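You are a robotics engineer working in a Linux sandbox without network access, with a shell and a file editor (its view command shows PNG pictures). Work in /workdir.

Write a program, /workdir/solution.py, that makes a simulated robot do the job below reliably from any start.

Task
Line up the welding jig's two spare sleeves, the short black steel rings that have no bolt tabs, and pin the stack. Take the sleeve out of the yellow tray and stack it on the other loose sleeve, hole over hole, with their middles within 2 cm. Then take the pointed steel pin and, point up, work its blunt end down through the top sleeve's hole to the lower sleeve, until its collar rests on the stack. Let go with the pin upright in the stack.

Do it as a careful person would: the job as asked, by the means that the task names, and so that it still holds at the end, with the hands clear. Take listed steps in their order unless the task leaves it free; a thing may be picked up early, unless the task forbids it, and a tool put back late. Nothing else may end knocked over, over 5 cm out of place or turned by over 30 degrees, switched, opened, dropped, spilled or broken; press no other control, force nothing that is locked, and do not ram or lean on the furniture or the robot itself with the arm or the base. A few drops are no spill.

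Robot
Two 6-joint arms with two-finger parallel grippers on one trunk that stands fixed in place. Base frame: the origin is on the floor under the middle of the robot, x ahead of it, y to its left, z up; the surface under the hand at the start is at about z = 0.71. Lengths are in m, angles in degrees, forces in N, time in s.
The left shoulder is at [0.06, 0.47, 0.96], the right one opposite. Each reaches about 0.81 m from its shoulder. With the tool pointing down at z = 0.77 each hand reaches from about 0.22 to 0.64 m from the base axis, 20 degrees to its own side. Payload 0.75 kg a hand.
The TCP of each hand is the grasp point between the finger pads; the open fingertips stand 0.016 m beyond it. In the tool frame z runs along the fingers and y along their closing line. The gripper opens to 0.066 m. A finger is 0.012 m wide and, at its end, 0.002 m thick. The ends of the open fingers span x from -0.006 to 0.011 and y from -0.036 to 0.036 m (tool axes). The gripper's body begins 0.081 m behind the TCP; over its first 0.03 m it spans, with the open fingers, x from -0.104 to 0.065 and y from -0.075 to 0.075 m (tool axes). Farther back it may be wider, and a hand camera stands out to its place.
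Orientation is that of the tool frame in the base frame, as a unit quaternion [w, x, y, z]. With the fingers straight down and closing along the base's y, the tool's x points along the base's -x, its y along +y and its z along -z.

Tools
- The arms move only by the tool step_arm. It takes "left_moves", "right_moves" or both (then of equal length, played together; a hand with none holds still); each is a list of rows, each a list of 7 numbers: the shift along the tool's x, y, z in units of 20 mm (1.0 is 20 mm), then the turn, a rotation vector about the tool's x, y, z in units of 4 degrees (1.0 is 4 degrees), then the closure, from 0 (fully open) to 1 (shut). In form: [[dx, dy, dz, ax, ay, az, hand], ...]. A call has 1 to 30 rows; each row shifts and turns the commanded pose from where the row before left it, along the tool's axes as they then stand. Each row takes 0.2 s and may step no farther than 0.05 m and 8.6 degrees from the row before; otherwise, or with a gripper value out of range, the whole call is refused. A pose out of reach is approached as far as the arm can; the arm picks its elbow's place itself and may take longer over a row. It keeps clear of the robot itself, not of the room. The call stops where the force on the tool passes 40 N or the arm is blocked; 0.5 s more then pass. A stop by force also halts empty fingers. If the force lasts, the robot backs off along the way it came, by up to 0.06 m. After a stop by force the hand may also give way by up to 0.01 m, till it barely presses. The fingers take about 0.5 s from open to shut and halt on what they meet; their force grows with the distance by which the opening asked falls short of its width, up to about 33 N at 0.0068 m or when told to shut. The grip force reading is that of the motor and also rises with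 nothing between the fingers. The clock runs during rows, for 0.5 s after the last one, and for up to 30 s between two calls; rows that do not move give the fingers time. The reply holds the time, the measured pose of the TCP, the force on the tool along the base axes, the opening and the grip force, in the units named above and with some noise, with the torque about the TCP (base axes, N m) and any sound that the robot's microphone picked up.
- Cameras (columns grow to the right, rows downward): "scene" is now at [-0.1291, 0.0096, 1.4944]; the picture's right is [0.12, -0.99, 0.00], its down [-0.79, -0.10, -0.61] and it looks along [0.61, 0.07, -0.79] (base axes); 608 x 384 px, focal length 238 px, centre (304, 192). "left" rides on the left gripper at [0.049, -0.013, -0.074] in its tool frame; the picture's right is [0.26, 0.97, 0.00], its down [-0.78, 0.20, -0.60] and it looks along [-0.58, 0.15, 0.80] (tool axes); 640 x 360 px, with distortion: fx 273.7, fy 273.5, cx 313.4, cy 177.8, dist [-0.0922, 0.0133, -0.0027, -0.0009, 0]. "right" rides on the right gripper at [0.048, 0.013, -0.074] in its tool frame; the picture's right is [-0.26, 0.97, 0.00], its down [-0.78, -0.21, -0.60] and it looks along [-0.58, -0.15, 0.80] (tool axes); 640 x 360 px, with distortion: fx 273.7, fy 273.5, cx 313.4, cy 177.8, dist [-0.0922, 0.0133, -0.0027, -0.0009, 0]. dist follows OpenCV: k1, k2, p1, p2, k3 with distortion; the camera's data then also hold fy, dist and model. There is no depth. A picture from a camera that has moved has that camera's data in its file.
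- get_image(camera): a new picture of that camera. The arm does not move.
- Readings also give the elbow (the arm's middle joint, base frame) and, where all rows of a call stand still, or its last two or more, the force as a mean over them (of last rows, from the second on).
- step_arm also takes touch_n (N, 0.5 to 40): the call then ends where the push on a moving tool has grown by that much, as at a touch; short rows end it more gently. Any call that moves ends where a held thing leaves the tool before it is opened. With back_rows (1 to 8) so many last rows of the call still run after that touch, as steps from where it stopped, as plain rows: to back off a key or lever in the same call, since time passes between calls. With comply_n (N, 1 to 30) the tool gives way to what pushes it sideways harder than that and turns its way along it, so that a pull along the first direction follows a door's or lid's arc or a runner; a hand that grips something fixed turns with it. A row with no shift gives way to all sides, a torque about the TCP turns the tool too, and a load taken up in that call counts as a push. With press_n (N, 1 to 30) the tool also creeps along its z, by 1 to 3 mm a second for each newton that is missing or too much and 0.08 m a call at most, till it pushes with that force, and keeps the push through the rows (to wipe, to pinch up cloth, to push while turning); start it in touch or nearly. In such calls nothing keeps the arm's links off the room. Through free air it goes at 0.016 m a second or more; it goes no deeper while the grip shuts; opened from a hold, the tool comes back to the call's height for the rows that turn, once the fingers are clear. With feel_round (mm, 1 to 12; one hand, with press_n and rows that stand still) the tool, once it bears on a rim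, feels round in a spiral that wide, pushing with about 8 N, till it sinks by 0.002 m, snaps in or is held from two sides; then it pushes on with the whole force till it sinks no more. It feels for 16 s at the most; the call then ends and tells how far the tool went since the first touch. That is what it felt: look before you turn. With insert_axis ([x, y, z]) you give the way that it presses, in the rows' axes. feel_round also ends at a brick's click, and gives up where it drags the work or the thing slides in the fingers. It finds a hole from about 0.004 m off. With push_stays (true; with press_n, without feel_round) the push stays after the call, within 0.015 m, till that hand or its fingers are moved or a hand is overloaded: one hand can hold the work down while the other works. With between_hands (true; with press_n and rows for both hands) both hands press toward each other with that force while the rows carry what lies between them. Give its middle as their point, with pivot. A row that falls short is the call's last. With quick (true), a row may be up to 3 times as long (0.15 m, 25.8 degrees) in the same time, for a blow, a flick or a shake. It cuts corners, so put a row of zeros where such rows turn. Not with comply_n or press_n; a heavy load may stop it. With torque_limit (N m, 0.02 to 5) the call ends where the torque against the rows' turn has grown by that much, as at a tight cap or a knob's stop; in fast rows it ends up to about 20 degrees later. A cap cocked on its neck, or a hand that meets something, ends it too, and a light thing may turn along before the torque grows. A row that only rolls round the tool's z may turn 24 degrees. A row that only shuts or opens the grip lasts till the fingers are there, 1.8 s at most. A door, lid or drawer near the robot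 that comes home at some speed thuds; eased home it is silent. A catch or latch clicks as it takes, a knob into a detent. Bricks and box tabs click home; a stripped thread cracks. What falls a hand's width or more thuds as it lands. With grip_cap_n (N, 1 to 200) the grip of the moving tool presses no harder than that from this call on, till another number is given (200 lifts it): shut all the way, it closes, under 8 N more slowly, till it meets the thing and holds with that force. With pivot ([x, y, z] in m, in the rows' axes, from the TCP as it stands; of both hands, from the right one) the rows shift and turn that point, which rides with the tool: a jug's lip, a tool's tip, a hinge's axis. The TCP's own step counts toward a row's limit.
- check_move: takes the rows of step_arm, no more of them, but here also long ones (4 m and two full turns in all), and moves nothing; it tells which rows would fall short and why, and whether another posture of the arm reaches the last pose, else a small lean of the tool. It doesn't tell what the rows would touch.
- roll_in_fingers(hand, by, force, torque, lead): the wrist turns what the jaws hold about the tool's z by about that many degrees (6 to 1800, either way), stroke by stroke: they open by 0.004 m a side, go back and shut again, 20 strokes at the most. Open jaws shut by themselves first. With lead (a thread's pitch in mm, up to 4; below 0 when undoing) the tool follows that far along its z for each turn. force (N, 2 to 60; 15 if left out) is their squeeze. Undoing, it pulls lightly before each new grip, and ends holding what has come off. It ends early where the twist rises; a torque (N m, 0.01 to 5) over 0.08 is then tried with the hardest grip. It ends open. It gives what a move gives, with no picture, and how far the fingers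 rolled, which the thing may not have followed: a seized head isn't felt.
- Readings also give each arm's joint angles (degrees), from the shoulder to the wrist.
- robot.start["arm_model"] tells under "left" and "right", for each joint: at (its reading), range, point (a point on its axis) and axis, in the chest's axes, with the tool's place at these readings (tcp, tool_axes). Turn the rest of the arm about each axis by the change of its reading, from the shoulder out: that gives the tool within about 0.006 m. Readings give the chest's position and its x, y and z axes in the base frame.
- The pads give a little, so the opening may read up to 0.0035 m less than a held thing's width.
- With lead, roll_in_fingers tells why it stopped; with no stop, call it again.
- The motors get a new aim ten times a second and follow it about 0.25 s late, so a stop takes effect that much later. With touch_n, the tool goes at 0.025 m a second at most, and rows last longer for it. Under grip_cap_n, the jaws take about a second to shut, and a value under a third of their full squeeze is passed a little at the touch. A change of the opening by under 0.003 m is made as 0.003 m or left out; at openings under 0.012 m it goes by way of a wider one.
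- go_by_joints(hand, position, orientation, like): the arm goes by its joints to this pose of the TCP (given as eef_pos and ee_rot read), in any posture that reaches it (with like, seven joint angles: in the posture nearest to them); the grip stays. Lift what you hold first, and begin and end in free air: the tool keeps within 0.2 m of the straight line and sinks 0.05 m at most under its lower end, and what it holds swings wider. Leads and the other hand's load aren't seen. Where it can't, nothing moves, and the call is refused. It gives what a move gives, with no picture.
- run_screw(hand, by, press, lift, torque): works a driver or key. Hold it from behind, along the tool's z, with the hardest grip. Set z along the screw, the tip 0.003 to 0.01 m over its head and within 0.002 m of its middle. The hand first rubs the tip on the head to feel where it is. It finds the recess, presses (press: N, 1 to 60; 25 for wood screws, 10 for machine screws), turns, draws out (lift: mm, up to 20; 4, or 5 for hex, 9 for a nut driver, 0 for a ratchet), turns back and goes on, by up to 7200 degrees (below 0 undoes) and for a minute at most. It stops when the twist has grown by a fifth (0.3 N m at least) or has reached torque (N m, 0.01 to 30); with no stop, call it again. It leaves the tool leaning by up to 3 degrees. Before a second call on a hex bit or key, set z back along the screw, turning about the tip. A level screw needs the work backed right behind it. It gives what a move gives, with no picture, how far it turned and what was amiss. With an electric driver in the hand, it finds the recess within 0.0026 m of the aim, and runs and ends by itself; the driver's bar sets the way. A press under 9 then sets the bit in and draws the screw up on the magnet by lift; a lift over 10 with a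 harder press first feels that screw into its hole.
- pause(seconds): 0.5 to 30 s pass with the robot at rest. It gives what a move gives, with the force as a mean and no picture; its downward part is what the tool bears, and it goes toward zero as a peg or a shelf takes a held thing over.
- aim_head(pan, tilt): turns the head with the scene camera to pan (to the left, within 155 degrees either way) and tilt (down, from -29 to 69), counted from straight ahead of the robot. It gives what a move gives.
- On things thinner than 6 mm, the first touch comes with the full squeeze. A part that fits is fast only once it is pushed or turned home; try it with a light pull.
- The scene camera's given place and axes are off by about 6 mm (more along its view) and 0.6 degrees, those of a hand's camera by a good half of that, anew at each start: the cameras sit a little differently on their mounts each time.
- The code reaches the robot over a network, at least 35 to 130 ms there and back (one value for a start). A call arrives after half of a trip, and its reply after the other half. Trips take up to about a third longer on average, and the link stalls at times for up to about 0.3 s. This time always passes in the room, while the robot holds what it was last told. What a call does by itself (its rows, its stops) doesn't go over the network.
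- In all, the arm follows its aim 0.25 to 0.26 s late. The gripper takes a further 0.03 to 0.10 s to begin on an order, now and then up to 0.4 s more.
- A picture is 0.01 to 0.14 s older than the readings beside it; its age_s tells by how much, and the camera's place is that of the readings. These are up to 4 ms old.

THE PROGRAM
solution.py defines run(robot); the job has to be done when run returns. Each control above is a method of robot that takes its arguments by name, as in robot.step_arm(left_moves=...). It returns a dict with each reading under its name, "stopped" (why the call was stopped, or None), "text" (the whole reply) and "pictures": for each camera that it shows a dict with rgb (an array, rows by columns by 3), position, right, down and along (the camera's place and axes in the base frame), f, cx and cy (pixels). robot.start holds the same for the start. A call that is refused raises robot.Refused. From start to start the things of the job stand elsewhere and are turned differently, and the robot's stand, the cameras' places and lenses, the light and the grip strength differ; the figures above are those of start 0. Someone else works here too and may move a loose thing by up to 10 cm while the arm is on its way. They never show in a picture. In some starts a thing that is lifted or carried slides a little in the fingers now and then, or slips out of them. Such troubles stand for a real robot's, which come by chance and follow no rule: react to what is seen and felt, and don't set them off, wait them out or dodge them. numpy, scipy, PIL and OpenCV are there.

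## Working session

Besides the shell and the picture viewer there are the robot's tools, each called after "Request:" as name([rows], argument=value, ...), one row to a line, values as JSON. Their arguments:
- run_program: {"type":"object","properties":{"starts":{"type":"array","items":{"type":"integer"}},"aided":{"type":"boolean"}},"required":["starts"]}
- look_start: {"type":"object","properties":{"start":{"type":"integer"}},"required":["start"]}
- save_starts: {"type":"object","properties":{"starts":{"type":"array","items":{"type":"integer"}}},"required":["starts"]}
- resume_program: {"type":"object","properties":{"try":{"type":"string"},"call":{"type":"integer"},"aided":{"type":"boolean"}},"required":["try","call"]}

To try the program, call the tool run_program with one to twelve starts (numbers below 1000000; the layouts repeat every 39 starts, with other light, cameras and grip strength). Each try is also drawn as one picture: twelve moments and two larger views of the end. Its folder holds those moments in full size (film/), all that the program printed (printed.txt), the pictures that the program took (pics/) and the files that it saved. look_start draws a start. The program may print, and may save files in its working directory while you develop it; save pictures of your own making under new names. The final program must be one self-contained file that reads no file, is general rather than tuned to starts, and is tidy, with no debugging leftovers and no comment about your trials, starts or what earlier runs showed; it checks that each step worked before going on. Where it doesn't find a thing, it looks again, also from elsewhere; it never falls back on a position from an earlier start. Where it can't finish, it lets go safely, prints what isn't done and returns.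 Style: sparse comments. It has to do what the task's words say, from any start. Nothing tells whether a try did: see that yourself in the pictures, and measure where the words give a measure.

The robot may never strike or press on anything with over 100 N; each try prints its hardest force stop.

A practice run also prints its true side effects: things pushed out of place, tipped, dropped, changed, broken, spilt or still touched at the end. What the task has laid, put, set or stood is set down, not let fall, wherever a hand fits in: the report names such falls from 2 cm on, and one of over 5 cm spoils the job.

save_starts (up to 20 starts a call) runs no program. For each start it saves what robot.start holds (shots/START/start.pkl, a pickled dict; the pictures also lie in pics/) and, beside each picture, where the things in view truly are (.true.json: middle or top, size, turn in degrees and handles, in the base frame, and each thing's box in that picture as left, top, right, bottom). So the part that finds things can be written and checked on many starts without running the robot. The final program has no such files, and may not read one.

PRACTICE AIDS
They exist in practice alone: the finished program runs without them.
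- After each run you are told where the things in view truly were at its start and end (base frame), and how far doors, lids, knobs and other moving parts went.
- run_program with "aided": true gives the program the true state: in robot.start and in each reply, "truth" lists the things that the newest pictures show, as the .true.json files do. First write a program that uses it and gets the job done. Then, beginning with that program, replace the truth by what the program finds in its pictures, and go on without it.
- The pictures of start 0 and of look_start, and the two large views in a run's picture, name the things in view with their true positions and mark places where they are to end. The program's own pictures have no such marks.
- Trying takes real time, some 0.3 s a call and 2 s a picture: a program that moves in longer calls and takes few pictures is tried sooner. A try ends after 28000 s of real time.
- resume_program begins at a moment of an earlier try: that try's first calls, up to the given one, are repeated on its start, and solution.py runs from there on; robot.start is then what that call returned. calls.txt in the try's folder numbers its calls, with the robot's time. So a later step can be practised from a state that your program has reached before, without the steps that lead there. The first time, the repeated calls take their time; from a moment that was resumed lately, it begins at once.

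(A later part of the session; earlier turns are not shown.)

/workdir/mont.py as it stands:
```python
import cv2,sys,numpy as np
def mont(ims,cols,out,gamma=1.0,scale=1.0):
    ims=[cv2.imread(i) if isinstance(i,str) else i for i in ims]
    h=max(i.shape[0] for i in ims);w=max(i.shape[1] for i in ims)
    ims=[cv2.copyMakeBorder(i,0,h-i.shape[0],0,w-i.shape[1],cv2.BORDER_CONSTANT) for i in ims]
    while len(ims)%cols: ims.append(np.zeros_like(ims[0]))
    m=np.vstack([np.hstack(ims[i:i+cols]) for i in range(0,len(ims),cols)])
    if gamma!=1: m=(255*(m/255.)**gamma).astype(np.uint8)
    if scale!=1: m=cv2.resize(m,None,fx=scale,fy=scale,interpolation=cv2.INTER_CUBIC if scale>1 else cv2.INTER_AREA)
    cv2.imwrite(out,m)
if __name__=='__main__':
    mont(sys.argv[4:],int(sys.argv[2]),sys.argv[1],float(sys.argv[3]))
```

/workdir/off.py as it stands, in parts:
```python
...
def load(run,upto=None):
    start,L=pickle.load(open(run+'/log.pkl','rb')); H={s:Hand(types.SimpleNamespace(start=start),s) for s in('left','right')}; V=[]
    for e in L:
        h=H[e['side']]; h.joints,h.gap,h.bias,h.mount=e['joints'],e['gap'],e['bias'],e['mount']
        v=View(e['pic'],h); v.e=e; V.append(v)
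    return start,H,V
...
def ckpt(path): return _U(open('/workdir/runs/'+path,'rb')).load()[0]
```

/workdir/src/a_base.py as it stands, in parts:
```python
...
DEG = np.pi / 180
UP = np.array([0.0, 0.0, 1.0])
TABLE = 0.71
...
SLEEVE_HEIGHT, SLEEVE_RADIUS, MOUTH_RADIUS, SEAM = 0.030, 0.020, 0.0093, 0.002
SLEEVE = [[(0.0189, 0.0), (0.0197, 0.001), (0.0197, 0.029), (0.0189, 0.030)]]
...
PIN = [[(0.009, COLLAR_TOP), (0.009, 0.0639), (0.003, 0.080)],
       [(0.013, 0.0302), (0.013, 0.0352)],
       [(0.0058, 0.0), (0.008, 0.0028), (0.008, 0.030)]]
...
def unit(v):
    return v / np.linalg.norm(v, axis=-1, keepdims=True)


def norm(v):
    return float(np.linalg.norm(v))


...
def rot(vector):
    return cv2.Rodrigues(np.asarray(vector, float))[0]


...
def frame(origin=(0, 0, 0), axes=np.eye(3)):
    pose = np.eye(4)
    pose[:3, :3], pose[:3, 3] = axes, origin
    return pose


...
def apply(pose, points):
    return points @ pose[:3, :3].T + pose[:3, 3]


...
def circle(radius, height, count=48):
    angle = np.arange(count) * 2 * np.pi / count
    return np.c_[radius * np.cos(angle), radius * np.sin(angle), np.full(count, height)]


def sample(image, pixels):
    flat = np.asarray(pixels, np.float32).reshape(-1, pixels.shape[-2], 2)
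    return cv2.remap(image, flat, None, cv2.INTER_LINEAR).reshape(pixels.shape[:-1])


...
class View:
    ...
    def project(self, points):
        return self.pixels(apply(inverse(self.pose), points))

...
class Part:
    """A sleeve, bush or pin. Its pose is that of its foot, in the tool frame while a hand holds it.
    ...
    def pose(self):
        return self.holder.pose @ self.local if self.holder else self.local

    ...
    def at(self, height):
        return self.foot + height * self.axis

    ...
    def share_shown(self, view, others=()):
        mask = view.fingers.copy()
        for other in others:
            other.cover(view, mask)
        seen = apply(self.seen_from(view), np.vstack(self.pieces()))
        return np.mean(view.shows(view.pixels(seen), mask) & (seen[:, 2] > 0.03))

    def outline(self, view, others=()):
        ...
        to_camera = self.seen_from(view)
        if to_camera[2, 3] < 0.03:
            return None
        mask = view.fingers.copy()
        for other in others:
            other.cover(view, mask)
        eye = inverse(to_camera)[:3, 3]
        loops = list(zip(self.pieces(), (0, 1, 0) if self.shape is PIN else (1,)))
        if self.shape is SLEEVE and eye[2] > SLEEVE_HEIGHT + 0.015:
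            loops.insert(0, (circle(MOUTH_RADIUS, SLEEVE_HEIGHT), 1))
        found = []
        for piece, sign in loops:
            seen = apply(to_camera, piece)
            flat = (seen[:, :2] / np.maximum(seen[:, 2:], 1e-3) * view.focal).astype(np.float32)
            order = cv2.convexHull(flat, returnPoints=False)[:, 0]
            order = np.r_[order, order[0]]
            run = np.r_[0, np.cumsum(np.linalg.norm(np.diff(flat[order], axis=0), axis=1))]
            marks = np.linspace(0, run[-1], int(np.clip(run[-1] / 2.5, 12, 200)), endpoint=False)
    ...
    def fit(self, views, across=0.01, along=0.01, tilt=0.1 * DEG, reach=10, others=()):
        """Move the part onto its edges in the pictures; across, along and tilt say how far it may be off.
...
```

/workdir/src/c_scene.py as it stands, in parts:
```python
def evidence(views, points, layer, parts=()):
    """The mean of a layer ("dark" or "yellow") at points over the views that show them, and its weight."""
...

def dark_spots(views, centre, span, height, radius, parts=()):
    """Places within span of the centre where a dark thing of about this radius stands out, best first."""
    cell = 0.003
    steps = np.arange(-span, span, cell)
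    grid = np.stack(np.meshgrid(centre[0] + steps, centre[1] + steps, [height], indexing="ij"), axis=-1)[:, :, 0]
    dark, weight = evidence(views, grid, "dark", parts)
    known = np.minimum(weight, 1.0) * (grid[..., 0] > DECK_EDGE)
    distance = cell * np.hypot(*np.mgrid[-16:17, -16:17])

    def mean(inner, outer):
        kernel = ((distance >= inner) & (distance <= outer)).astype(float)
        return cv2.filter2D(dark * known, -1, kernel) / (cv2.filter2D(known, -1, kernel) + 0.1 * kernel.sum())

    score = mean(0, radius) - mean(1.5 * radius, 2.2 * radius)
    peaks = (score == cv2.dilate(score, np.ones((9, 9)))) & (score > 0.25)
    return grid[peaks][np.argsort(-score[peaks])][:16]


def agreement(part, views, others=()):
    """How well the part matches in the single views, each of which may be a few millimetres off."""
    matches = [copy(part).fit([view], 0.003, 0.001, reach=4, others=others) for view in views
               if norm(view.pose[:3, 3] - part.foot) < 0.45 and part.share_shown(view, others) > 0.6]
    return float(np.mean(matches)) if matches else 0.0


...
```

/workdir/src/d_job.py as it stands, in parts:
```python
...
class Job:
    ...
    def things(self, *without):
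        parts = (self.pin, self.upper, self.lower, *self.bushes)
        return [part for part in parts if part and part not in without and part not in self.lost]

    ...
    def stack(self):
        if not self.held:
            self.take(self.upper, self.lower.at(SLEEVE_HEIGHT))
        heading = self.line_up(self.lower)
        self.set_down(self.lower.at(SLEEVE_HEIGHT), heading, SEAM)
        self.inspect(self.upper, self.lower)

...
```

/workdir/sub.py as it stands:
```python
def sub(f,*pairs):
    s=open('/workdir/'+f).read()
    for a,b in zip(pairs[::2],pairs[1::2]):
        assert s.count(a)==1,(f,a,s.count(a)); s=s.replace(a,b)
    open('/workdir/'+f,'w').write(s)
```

Request:
run_program(starts=[1,3,6,13,16,20,23,25,31,33], aided=true)

```text
start 1: the program ran to its end; ended at 104 s after 91 calls; force stops 0; side effects: spare bush is still touched; picture: runs/024_start1/film.png
truly, at the start (base frame, m): spare bush middle [0.33, 0.23, 0.729], turned -90.0 degrees; spare bush middle [0.498, 0.009, 0.725], turned -25.0 degrees; locating pin middle [0.53, 0.18, 0.75], turned -90.0 degrees; pin tray middle [0.35, 0.23, 0.727], turned -90.0 degrees; shim middle [0.5, -0.215, 0.711], turned -65.0 degrees; gusset bracket middle [0.65, 0.2, 0.728], turned -78.0 degrees
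truly, at the end (base frame, m): spare bush middle [0.434, 0.09, 0.77], turned -127.0 degrees; spare bush middle [0.498, 0.009, 0.725], turned -25.0 degrees; pin tray middle [0.35, 0.23, 0.727], turned -90.0 degrees; gusset bracket middle [0.65, 0.2, 0.728], turned -78.0 degrees; shim middle [0.5, -0.215, 0.711], turned -65.0 degrees; shim middle [0.61, -0.275, 0.712], turned -125.0 degrees
checkpoint drop_pin call 55
pin 19 [('spare bush', [0.33, 0.23, 0.729], 0, -90.0), ('spare bush', [0.498, 0.009, 0.725], 0, -25.0), ('locating pin', [0.512, 0.1, 0.78], 0, -136.0)]
a pose is out of the left arm's reach

start 3: the program ran to its end; ended at 139 s after 129 calls; force stops 0; side effects: spare bush tipped; picture: runs/024_start3/film.png
truly, at the start (base frame, m): spare bush middle [0.28, 0.18, 0.729], turned -90.0 degrees; spare bush middle [0.379, 0.036, 0.725], turned 108.0 degrees; locating pin middle [0.48, 0.13, 0.75], turned -90.0 degrees; shim middle [0.45, -0.265, 0.711], turned -65.0 degrees; pin tray middle [0.3, 0.18, 0.727], turned -90.0 degrees; gusset bracket middle [0.6, 0.15, 0.728], turned -78.0 degrees; shim middle [0.56, -0.325, 0.712], turned -125.0 degrees; gusset bracket middle [0.5, 0.69, 0.758], turned -90.0 degrees; front right hand clamp middle [0.723, -0.119, 1.195], turned to -0.0 degrees (shut 0.0, open 75.0)
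truly, at the end (base frame, m): spare bush middle [0.284, 0.225, 0.734], turned -103.0 degrees; spare bush middle [0.379, 0.036, 0.725], turned 108.0 degrees; locating pin middle [0.431, 0.084, 0.75], turned -104.0 degrees; pin tray middle [0.299, 0.187, 0.727], turned -91.0 degrees; shim middle [0.45, -0.265, 0.711], turned -65.0 degrees; shim middle [0.56, -0.325, 0.712], turned -125.0 degrees; gusset bracket middle [0.6, 0.15, 0.728], turned -78.0 degrees
truly, parts that move: front right hand clamp turns from 0 (shut) to 75 (open) degrees: -0 at the start, -0 to -0 on the way, -0 at the end
checkpoint drop_pin call 56
pin 21 [('spare bush', [0.28, 0.18, 0.729], 0, -90.0), ('spare bush', [0.379, 0.036, 0.725], 0, 108.0), ('locating pin', [0.431, 0.084, 0.75], 0, -104.0)]
checkpoint drop_upper call 106
upper 28 [('spare bush', [0.284, 0.225, 0.734], 90, -103.0), ('spare bush', [0.379, 0.036, 0.725], 0, 108.0), ('locating pin', [0.431, 0.084, 0.75], 0, -104.0)]

start 6: the program ran to its end; ended at 130 s after 115 calls; force stops 0; side effects: pin tipped; pin was dropped, not set down; picture: runs/024_start6/film.png
truly, at the start (base frame, m): spare bush middle [0.33, 0.13, 0.729], turned -90.0 degrees; spare bush middle [0.46, -0.107, 0.725], turned 0.0 degrees; locating pin middle [0.53, 0.08, 0.75], turned -90.0 degrees; pin tray middle [0.35, 0.13, 0.727], turned -90.0 degrees; shim middle [0.5, -0.315, 0.711], turned -65.0 degrees; gusset bracket middle [0.65, 0.1, 0.728], turned -78.0 degrees; shim middle [0.61, -0.375, 0.712], turned -125.0 degrees; front right hand clamp middle [0.773, -0.169, 1.195], turned to -0.0 degrees (shut 0.0, open 75.0)
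truly, at the end (base frame, m): spare bush middle [0.314, 0.144, 0.729], turned -60.0 degrees; spare bush middle [0.46, -0.107, 0.725], turned 0.0 degrees; locating pin middle [0.463, -0.06, 0.722], turned -33.0 degrees; pin tray middle [0.35, 0.13, 0.727], turned -90.0 degrees; shim middle [0.5, -0.315, 0.711], turned -65.0 degrees; gusset bracket middle [0.65, 0.1, 0.728], turned -78.0 degrees; shim middle [0.61, -0.375, 0.712], turned -125.0 degrees
truly, parts that move: front right hand clamp turns from 0 (shut) to 75 (open) degrees: -0 at the start, -0 to -0 on the way, -0 at the end
checkpoint drop_pin call 55
pin 19 [('spare bush', [0.33, 0.13, 0.729], 0, -90.0), ('spare bush', [0.46, -0.107, 0.725], 0, 0.0), ('locating pin', [0.463, -0.06, 0.722], 98, -33.0)]
checkpoint drop_upper call 94
upper 28 [('spare bush', [0.314, 0.144, 0.729], 0, -60.0), ('spare bush', [0.46, -0.107, 0.725], 0, 0.0), ('locating pin', [0.463, -0.06, 0.722], 98, -33.0)]

start 13: the program ran to its end; ended at 137 s after 293 calls; force stops 0; side effects: spare bush is still touched; picture: runs/024_start13/film.png
truly, at the start (base frame, m): spare bush middle [0.23, 0.13, 0.729], turned -90.0 degrees; spare bush middle [0.228, -0.082, 0.725], turned -116.0 degrees; locating pin middle [0.43, 0.08, 0.75], turned -90.0 degrees; shim middle [0.4, -0.315, 0.711], turned -65.0 degrees; pin tray middle [0.25, 0.13, 0.727], turned -90.0 degrees; front right hand clamp middle [0.673, -0.169, 1.195], turned to -0.0 degrees (shut 0.0, open 75.0); shim middle [0.51, -0.375, 0.712], turned -125.0 degrees; gusset bracket middle [0.55, 0.1, 0.728], turned -78.0 degrees
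truly, at the end (base frame, m): spare bush middle [0.228, 0.132, 0.749], turned -91.0 degrees; spare bush middle [0.228, -0.082, 0.725], turned -116.0 degrees; locating pin middle [0.331, 0.001, 0.75], turned -124.0 degrees; pin tray middle [0.25, 0.13, 0.727], turned -90.0 degrees; shim middle [0.4, -0.315, 0.711], turned -65.0 degrees; gusset bracket middle [0.55, 0.1, 0.728], turned -78.0 degrees; shim middle [0.51, -0.375, 0.712], turned -125.0 degrees
truly, parts that move: front right hand clamp turns from 0 (shut) to 75 (open) degrees: -0 at the start, -0 to -0 on the way, -0 at the end
checkpoint drop_pin call 55
pin 21 [('spare bush', [0.23, 0.13, 0.729], 0, -90.0), ('spare bush', [0.228, -0.082, 0.725], 0, -116.0), ('locating pin', [0.331, 0.001, 0.75], 0, -124.0)]
there is no clear way

start 16: the program ran to its end; ended at 116 s after 96 calls; force stops 0; side effects: pin tipped; spare bush is still touched; pin was dropped, not set down; picture: runs/024_start16/film.png
truly, at the start (base frame, m): spare bush middle [0.33, 0.23, 0.729], turned -90.0 degrees; spare bush middle [0.434, -0.074, 0.725], turned 101.0 degrees; locating pin middle [0.53, 0.18, 0.75], turned -90.0 degrees; pin tray middle [0.35, 0.23, 0.727], turned -90.0 degrees; shim middle [0.5, -0.215, 0.711], turned -65.0 degrees; gusset bracket middle [0.65, 0.2, 0.728], turned -78.0 degrees; shim middle [0.61, -0.275, 0.712], turned -125.0 degrees
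truly, at the end (base frame, m): spare bush middle [0.395, 0.041, 0.761], turned -65.0 degrees; spare bush middle [0.434, -0.074, 0.725], turned 101.0 degrees; locating pin middle [0.429, 0.134, 0.722], turned -48.0 degrees; pin tray middle [0.35, 0.23, 0.727], turned -90.0 degrees; shim middle [0.5, -0.215, 0.711], turned -65.0 degrees; gusset bracket middle [0.65, 0.2, 0.728], turned -78.0 degrees; shim middle [0.61, -0.275, 0.712], turned -125.0 degrees
checkpoint drop_pin call 60
pin 19 [('spare bush', [0.33, 0.23, 0.729], 0, -90.0), ('spare bush', [0.434, -0.074, 0.725], 0, 101.0), ('locating pin', [0.429, 0.134, 0.722], 98, -48.0)]
a pose is out of the left arm's reach

start 20: the program ran to its end; ended at 154 s after 125 calls; force stops 0; side effects: spare bush tipped; pin was dropped, not set down; picture: runs/024_start20/film.png
truly, at the start (base frame, m): spare bush middle [0.33, 0.18, 0.729], turned -90.0 degrees; spare bush middle [0.41, 0.067, 0.725], turned 176.0 degrees; locating pin middle [0.53, 0.13, 0.75], turned -90.0 degrees; pin tray middle [0.35, 0.18, 0.727], turned -90.0 degrees; shim middle [0.5, -0.265, 0.711], turned -65.0 degrees
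truly, at the end (base frame, m): spare bush middle [0.286, 0.229, 0.734], turned -63.0 degrees; spare bush middle [0.41, 0.067, 0.725], turned 176.0 degrees; locating pin middle [0.47, 0.097, 0.75], turned -74.0 degrees; pin tray middle [0.349, 0.182, 0.727], turned -91.0 degrees; gusset bracket middle [0.65, 0.15, 0.728], turned -78.0 degrees; shim middle [0.5, -0.265, 0.711], turned -65.0 degrees; shim middle [0.61, -0.325, 0.712], turned -125.0 degrees
checkpoint drop_pin call 55
pin 21 [('spare bush', [0.33, 0.18, 0.729], 0, -90.0), ('spare bush', [0.41, 0.067, 0.725], 0, 176.0), ('locating pin', [0.47, 0.097, 0.75], 0, -74.0)]
checkpoint drop_upper call 104
upper 30 [('spare bush', [0.286, 0.229, 0.734], 90, -63.0), ('spare bush', [0.41, 0.067, 0.725], 0, 176.0), ('locating pin', [0.47, 0.097, 0.75], 0, -74.0)]

start 23: the program ran to its end; ended at 69 s after 57 calls; force stops 1, the hardest at 40 N; side effects: spare bush is still touched; picture: runs/024_start23/film.png
truly, at the start (base frame, m): spare bush middle [0.43, 0.23, 0.729], turned -90.0 degrees; spare bush middle [0.421, -0.059, 0.725], turned 48.0 degrees; locating pin middle [0.63, 0.18, 0.75], turned -90.0 degrees; pin tray middle [0.45, 0.23, 0.727], turned -90.0 degrees
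truly, at the end (base frame, m): spare bush middle [0.454, 0.218, 0.729], turned -90.0 degrees; spare bush middle [0.421, -0.059, 0.725], turned 48.0 degrees; locating pin middle [0.63, 0.18, 0.75], turned -111.0 degrees; pin tray middle [0.45, 0.23, 0.727], turned -90.0 degrees; gusset bracket middle [0.75, 0.2, 0.728], turned -78.0 degrees
the left arm did not get there: stopped in row 2 (left hand): the held thing left the tool; the commanded pose is now the measured one
the left arm did not get there: stopped in row 3 (left hand): the force on the tool passed its limit at 40 N (the readings are from after the stop); the commanded pose is now the measured one

start 25: the program ran to its end; ended at 155 s after 131 calls; force stops 0; side effects: pin tipped; spare bush was dropped, not set down; pin was dropped, not set down; picture: runs/024_start25/film.png
truly, at the start (base frame, m): spare bush middle [0.33, 0.18, 0.729], turned -90.0 degrees; spare bush middle [0.421, -0.009, 0.725], turned -154.0 degrees; locating pin middle [0.53, 0.13, 0.75], turned -90.0 degrees; pin tray middle [0.35, 0.18, 0.727], turned -90.0 degrees; gusset bracket middle [0.65, 0.15, 0.728], turned -78.0 degrees; shim middle [0.5, -0.265, 0.711], turned -65.0 degrees
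truly, at the end (base frame, m): spare bush middle [0.322, 0.2, 0.729], turned -167.0 degrees; spare bush middle [0.421, -0.009, 0.725], turned -154.0 degrees; locating pin middle [0.481, 0.118, 0.722], turned 29.0 degrees; pin tray middle [0.35, 0.18, 0.727], turned -90.0 degrees; shim middle [0.5, -0.265, 0.711], turned -65.0 degrees; gusset bracket middle [0.65, 0.15, 0.728], turned -78.0 degrees; shim middle [0.61, -0.325, 0.712], turned -125.0 degrees
checkpoint drop_pin call 65
pin 21 [('spare bush', [0.33, 0.18, 0.729], 0, -90.0), ('spare bush', [0.421, -0.009, 0.725], 0, -154.0), ('locating pin', [0.481, 0.118, 0.722], 98, 29.0)]
checkpoint drop_upper call 110
upper 30 [('spare bush', [0.322, 0.2, 0.729], 0, -167.0), ('spare bush', [0.421, -0.009, 0.725], 0, -154.0), ('locating pin', [0.481, 0.118, 0.722], 98, 29.0)]

start 31: the program ran to its end; ended at 144 s after 123 calls; force stops 0; side effects: pin tipped; pin was dropped, not set down; picture: runs/024_start31/film.png
truly, at the start (base frame, m): spare bush middle [0.28, 0.13, 0.729], turned -90.0 degrees; spare bush middle [0.376, -0.005, 0.725], turned 55.0 degrees; locating pin middle [0.48, 0.08, 0.75], turned -90.0 degrees; pin tray middle [0.3, 0.13, 0.727], turned -90.0 degrees; shim middle [0.45, -0.315, 0.711], turned -65.0 degrees; gusset bracket middle [0.6, 0.1, 0.728], turned -78.0 degrees; gusset bracket middle [0.5, 0.64, 0.758], turned -90.0 degrees; shim middle [0.56, -0.375, 0.712], turned -125.0 degrees
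truly, at the end (base frame, m): spare bush middle [0.27, 0.138, 0.729], turned -44.0 degrees; spare bush middle [0.376, -0.005, 0.725], turned 55.0 degrees; locating pin middle [0.432, 0.104, 0.722], turned -163.0 degrees; pin tray middle [0.299, 0.13, 0.727], turned -90.0 degrees; shim middle [0.45, -0.315, 0.711], turned -65.0 degrees; shim middle [0.56, -0.375, 0.712], turned -125.0 degrees; gusset bracket middle [0.6, 0.1, 0.728], turned -78.0 degrees
checkpoint drop_pin call 56
pin 21 [('spare bush', [0.28, 0.13, 0.729], 0, -90.0), ('spare bush', [0.376, -0.005, 0.725], 0, 55.0), ('locating pin', [0.432, 0.104, 0.722], 98, -163.0)]
checkpoint drop_upper call 104
the left arm did not get there: out of reach

start 33: the program ran to its end; ended at 163 s after 132 calls; force stops 0; side effects: pin tipped; pin was dropped, not set down; picture: runs/024_start33/film.png
truly, at the start (base frame, m): spare bush middle [0.38, 0.28, 0.729], turned -90.0 degrees; spare bush middle [0.352, -0.008, 0.725], turned 172.0 degrees; locating pin middle [0.58, 0.23, 0.75], turned -90.0 degrees; pin tray middle [0.4, 0.28, 0.727], turned -90.0 degrees; shim middle [0.55, -0.165, 0.711], turned -65.0 degrees; shim middle [0.66, -0.225, 0.712], turned -125.0 degrees; gusset bracket middle [0.7, 0.25, 0.728], turned -78.0 degrees
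truly, at the end (base frame, m): spare bush middle [0.346, 0.318, 0.729], turned -65.0 degrees; spare bush middle [0.352, -0.008, 0.725], turned 172.0 degrees; locating pin middle [0.505, 0.101, 0.722], turned -105.0 degrees; pin tray middle [0.4, 0.28, 0.727], turned -90.0 degrees; gusset bracket middle [0.7, 0.25, 0.728], turned -78.0 degrees
checkpoint drop_pin call 60
pin 21 [('spare bush', [0.38, 0.28, 0.729], 0, -90.0), ('spare bush', [0.352, -0.008, 0.725], 0, 172.0), ('locating pin', [0.505, 0.101, 0.722], 98, -105.0)]
checkpoint drop_upper call 111
upper 30 [('spare bush', [0.346, 0.318, 0.729], 0, -65.0), ('spare bush', [0.352, -0.008, 0.725], 0, 172.0), ('locating pin', [0.505, 0.101, 0.722], 98, -105.0)]
```

```bash
cd /workdir; cat > t24.py <<'P'
from off import *
def crop(v,p,r=50,s=2.4):
    c=np.clip(v.project(np.array(p)[None])[0],0,[639,359]).astype(int)
    im=cv2.copyMakeBorder(v.rgb[:,:,::-1],100,100,100,100,0)[c[1]+100-r:c[1]+100+r,c[0]+100-r:c[0]+100+r]
    return cv2.resize((255*(im/255.)**.6).astype(np.uint8),None,fx=s,fy=s,interpolation=cv2.INTER_CUBIC)
rows=[]
for run,p in (('3',[.284,.225,.734]),('20',[.286,.229,.734])):
    st,H,V=load('runs/024_start'+run); rows.append([crop(v,p) for v in V[-5:]])
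for run,p in (('25',[.481,.118,.722]),('31',[.432,.104,.722]),('33',[.505,.101,.722])):
    st,H,V=load('runs/024_start'+run); rows.append([crop(v,p,60,2) for v in V[16:21]])
cv2.imwrite('v/a.png',np.vstack([np.hstack(r) for r in rows]))
P
python3 t24.py
```

```text
(no output)
```

View /workdir/v/a.png

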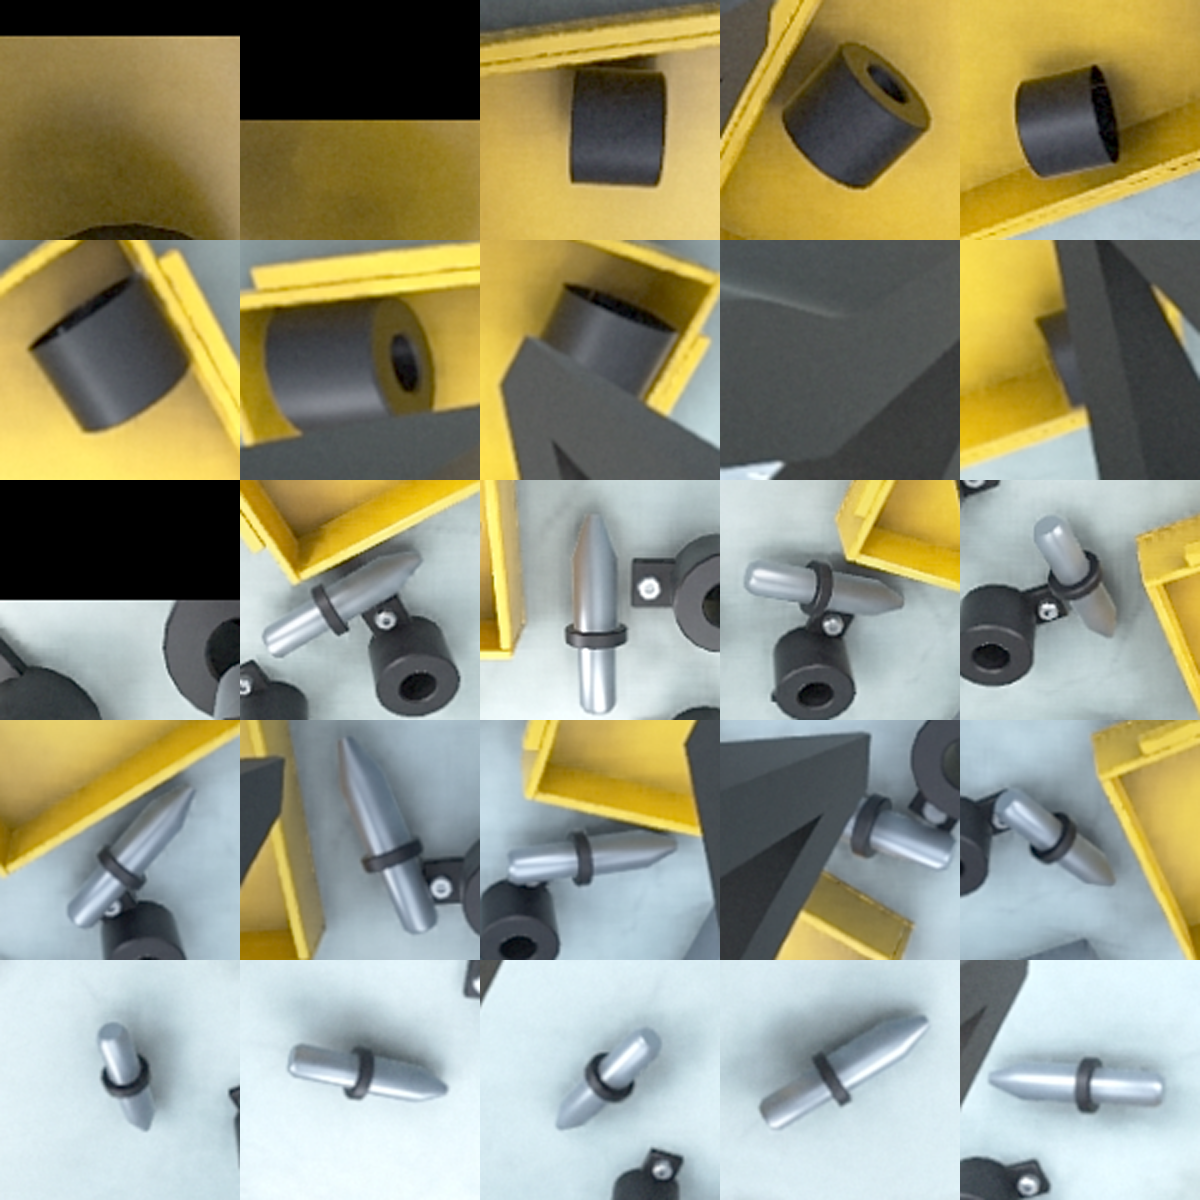

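```bash
cd /workdir; python3 - <<'P'
from sub import sub
sub('src/a_base.py',
'''        if self.shape is SLEEVE and eye[2] > SLEEVE_HEIGHT + 0.015:
''','''        if eye[2] < SLEEVE_HEIGHT:
            loops.reverse()
        if self.shape is SLEEVE and eye[2] > SLEEVE_HEIGHT + 0.015:
''')
s=open('src/c_scene.py').read()
s=s.replace("def dark_spots(views, centre, span, height, radius, parts=()):","def dark_spots(views, centre, span, height, radius, parts=(), least=0.25):").replace("(score > 0.25)","(score > least)")
s=s.rstrip('\n')+'''


def face_contrast(sleeve, views):
    """How much lighter the end taken for the top is than its hole; a sleeve's underside is open and dark."""
    ratios, weights = [1.0], [1e-6]
    for view in views:
        facing = unit(view.pose[:3, 3] - sleeve.at(SLEEVE_HEIGHT)) @ sleeve.axis
        if facing > 0.2 and sleeve.share_shown(view) > 0.8 and norm(view.pose[:3, 3] - sleeve.foot) < 0.35:
            seen = copy(sleeve)
            seen.fit([view], 0.003, 0.001, reach=4)
            face, hole = (np.percentile(sample(view.shade, view.project(apply(seen.pose, circle(radius, SLEEVE_HEIGHT)))), 30)
                          for radius in (0.0145, 0.005))
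            ratios.append((face + 0.02) / (hole + 0.02))
            weights.append(facing)
    return np.average(ratios, weights=weights), sum(weights)


def find_loose(shape, views, centre, span, others):
    """Parts of a shape that stand or lie on the bench, best first."""
    height, radius, lying, level = (0.033, 0.008, 98 * DEG, 0.016) if shape is PIN else (0.015, 0.02, 90 * DEG, 0.021)
    found = []
    for tilt, level in ((0, height), (lying, level)):
        for spot in dark_spots(views, centre, span, TABLE + level, radius, others, 0.1)[:8]:
            near = sorted(views, key=lambda view: norm(view.pose[:3, 3] - spot))
            near = [view for view in near if Part(SLEEVE, frame(spot)).share_shown(view, others) > 0.6][:4]
            for yaw in np.arange(0, 360 if shape is PIN else 180, 30) * DEG if tilt else [0]:
                axes = rot(UP * yaw) @ rot([0, tilt, 0])
                part = Part(shape, frame(spot - height * axes[:, 2], axes))
                if part.fit(near, 0.01, 0.01, (15 if tilt else 0.1) * DEG, 14, others) > 0.3:
                    part.match = agreement(part, near, others)
                    found.append(part)
    return sorted(found, key=lambda part: -part.match)


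def find_tray(views, inside):
    """Points on the rim of the yellow tray that a point lies in."""
    cell, steps = 0.004, np.arange(-0.22, 0.22, 0.004)
    grid = np.stack(np.meshgrid(inside[0] + steps, inside[1] + steps, [TABLE + 0.034], indexing="ij"), axis=-1)[:, :, 0]
    yellow, weight = evidence(views, grid, "yellow")
    mask = cv2.morphologyEx(np.uint8((yellow > 0.7) & (weight > 0.2)), cv2.MORPH_OPEN, np.ones((3, 3)))
    outline = max(cv2.findContours(mask, cv2.RETR_EXTERNAL, cv2.CHAIN_APPROX_NONE)[0], key=cv2.contourArea)
    corners = np.c_[cv2.boxPoints(cv2.minAreaRect(outline))[:, ::-1] * cell, np.zeros(4)] + grid[0, 0]
    return corners
'''
open('src/c_scene.py','w').write(s)
P
cat > t25.py <<'P'
from off import *
import multiprocessing as mp
def one(a):
    run,name=a
    st,H,V=load('runs/024_start'+run); j=ckpt('024_start%s/ck_drop_%s.pkl'%(run,name))
    idx=[i for i,v in enumerate(V) if v.e['where']=='_around']
    k=[i for i in idx if i-1 not in idx]; b=k[0 if name=='pin' else 1]; e=b
    while e in idx: e+=1
    part=getattr(j,name); t=time.time()
    F=find_loose(part.shape,V[b:e],part.foot,.2,j.things())
    tr=[(x['centre'],x['tilt']) for v in V[b:e] for x in v.e['truth'] if x['name']==('locating pin' if name=='pin' else 'spare bush')]
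    s='%s %s n=%d %.1fs truth %s\n'%(run,name,e-b,time.time()-t,sorted(set(map(str,tr))))
    for p in F[:1]+[p for p in F if norm(p.foot-F[0].foot)>.01][:2]:
        s+='    %.2f %s %s'%(p.match,(p.at(.04 if name=='pin' else .015)*1e3).round(),p.axis)
        if name!='pin':
            q=Part(SLEEVE,p.pose@frame(UP*.03,rot([np.pi,0,0]))); s+=' face %s %s'%(np.round(face_contrast(p,V[b:e]),2),np.round(face_contrast(q,V[b:e]),2))
        s+='\n'
    return s
with mp.Pool(4) as P:
    for s in P.imap(one,[(r,'pin') for r in '3 6 13 16 20 25 31 33'.split()]+[(r,'upper') for r in '3 6 20 25 33'.split()]): print(s,end='')
P
nproc; OMP_NUM_THREADS=1 python3 t25.py
```

```text
2
3 pin n=5 7.9s truth ['([0.431, 0.084, 0.75], 0)']
    0.51 [631. 262. 723.] [ 0.62  0.74 -0.25]
    0.51 [609. -86. 722.] [-0.35  0.93 -0.12]
    0.48 [640. -66. 721.] [ 0.99 -0.02 -0.11]
6 pin n=3 5.5s truth ['([0.463, -0.06, 0.722], 98)']
    0.86 [477. -51. 724.] [-0.65 -0.75 -0.14]
    0.47 [521.  11. 726.] [-0.34 -0.93 -0.17]
    0.46 [485. -42. 722.] [ 0.52  0.84 -0.13]
13 pin n=5 8.3s truth ['([0.331, 0.001, 0.75], 0)']
    0.47 [419. 188. 741.] [ 0.98 -0.14  0.15]
    0.47 [382. 187. 728.] [-0.89 -0.45  0.1 ]
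    0.46 [397. 194. 721.] [ 0.24 -0.93 -0.29]
16 pin n=3 3.9s truth ['([0.429, 0.134, 0.722], 98)']
    0.47 [434. 151. 719.] [ 0.86  0.37 -0.36]
    0.46 [672. -30. 719.] [ 0.45 -0.88 -0.13]
    0.42 [677. -24. 725.] [ 0.88  0.45 -0.1 ]
20 pin n=5 6.7s truth ['([0.47, 0.097, 0.75], 0)']
    0.86 [466.  93. 748.] [0. 0. 1.]
    0.41 [659. -75. 733.] [0.97 0.18 0.14]
    0.39 [659. -99. 724.] [ 0.92  0.33 -0.23]
25 pin n=4 4.4s truth ['([0.481, 0.118, 0.722], 98)']
    0.56 [493. 233. 724.] [-0.36 -0.93 -0.09]
    0.51 [511. 230. 728.] [ 0.55 -0.83 -0.07]
    0.51 [504. 234. 723.] [ 0.99 -0.06 -0.12]
31 pin n=5 8.2s truth ['([0.432, 0.104, 0.722], 98)']
    0.81 [442. 104. 719.] [-0.32  0.94 -0.11]
    0.57 [510. 212. 720.] [ 0.97  0.18 -0.15]
    0.53 [499. 211. 721.] [-0.97  0.21 -0.15]
33 pin n=5 7.6s truth ['([0.505, 0.101, 0.722], 98)']
    0.92 [510. 103. 719.] [ 0.95 -0.28 -0.15]
    0.53 [536. 317. 727.] [-0.99  0.1  -0.09]
    0.48 [544. 322. 726.] [ 0.82  0.54 -0.17]
3 upper n=3 2.6s truth ['([0.284, 0.225, 0.734], 90)', '([0.379, 0.036, 0.725], 0)']
    0.90 [289. 222. 734.] [ 0.97 -0.23  0.02] face [6.62 0.33] [1.06 0.21]
    0.83 [289. 222. 734.] [-0.97  0.23 -0.02] face [1. 0.] [6.57 0.33]
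    0.52 [289. 223. 735.] [0.34 0.94 0.05] face [1.04 0.42] [1.04 0.57]
6 upper n=5 3.7s truth ['([0.314, 0.144, 0.729], 0)', '([0.46, -0.107, 0.725], 0)']
    0.99 [324. 152. 730.] [-0.  0.  1.] face [5.1  4.04] [1. 0.]
    0.43 [324. 152. 731.] [ 0.36  0.93 -0.03] face [1.19 0.8 ] [0.98 0.7 ]
    0.43 [472. -30. 729.] [0.04 1.   0.07] face [1.21 0.78] [1. 0.]
20 upper n=5 2.8s truth ['([0.286, 0.229, 0.734], 90)', '([0.41, 0.067, 0.725], 0)']
    0.93 [281. 228. 740.] [ 1.   -0.03  0.04] face [1. 0.] [1. 0.]
    0.92 [281. 228. 740.] [-1.    0.03 -0.04] face [1. 0.] [1. 0.]
    0.61 [286. 222. 720.] [ 0.01  1.   -0.07] face [1. 0.] [1. 0.]
25 upper n=5 2.8s truth ['([0.322, 0.2, 0.729], 0)', '([0.421, -0.009, 0.725], 0)']
    0.96 [321. 194. 726.] [-0.  0.  1.] face [4.24 4.08] [1. 0.]
    0.50 [319. 193. 729.] [ 0.61  0.76 -0.21] face [1.23 0.45] [0.99 1.19]
    0.45 [320. 193. 728.] [ 0.91  0.4  -0.13] face [1.06 0.31] [1.05 1.38]
33 upper n=5 1.7s truth ['([0.346, 0.318, 0.729], 0)', '([0.352, -0.008, 0.725], 0)']
    0.91 [349. 319. 725.] [-0.  0.  1.] face [3.32 4.16] [1. 0.]
    0.69 [488. 126. 726.] [0.77 0.61 0.15] face [1. 0.] [1. 0.]
    0.62 [492. 124. 724.] [0.67 0.71 0.23] face [1. 0.] [1. 0.]
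```

```bash
cd /workdir; cat > t26.py <<'P'
from off import *
rows=[]
for run,p in (('3',[.431,.084]),('13',[.331,.001]),('16',[.429,.134]),('25',[.481,.118]),('31',[.432,.104]),('6',[.463,-.06])):
    st,H,V=load('runs/024_start'+run); j=ckpt('024_start%s/ck_drop_pin.pkl'%run)
    idx=[i for i,v in enumerate(V) if v.e['where']=='_around']; b=idx[0]; e=b
    while e in idx: e+=1
    s=np.arange(-.08,.08,.002); col=[]
    for z,layer in ((.034 if run in('3','13') else .02,'shade'),(.034 if run in('3','13') else .02,'dark')):
        g=np.stack(np.meshgrid(p[0]+s,p[1]+s,[TABLE+z],indexing='ij'),-1)[:,:,0]
        d,w=evidence(V[b:e],g,layer,j.things()); col.append(cv2.resize(np.uint8(np.clip(d*220*(w>.01),0,255)),None,fx=3,fy=3,interpolation=0))
    rows.append(np.vstack(col))
cv2.imwrite('v/a.png',np.hstack(rows))
P
python3 t26.py
```

```text
(no output)
```

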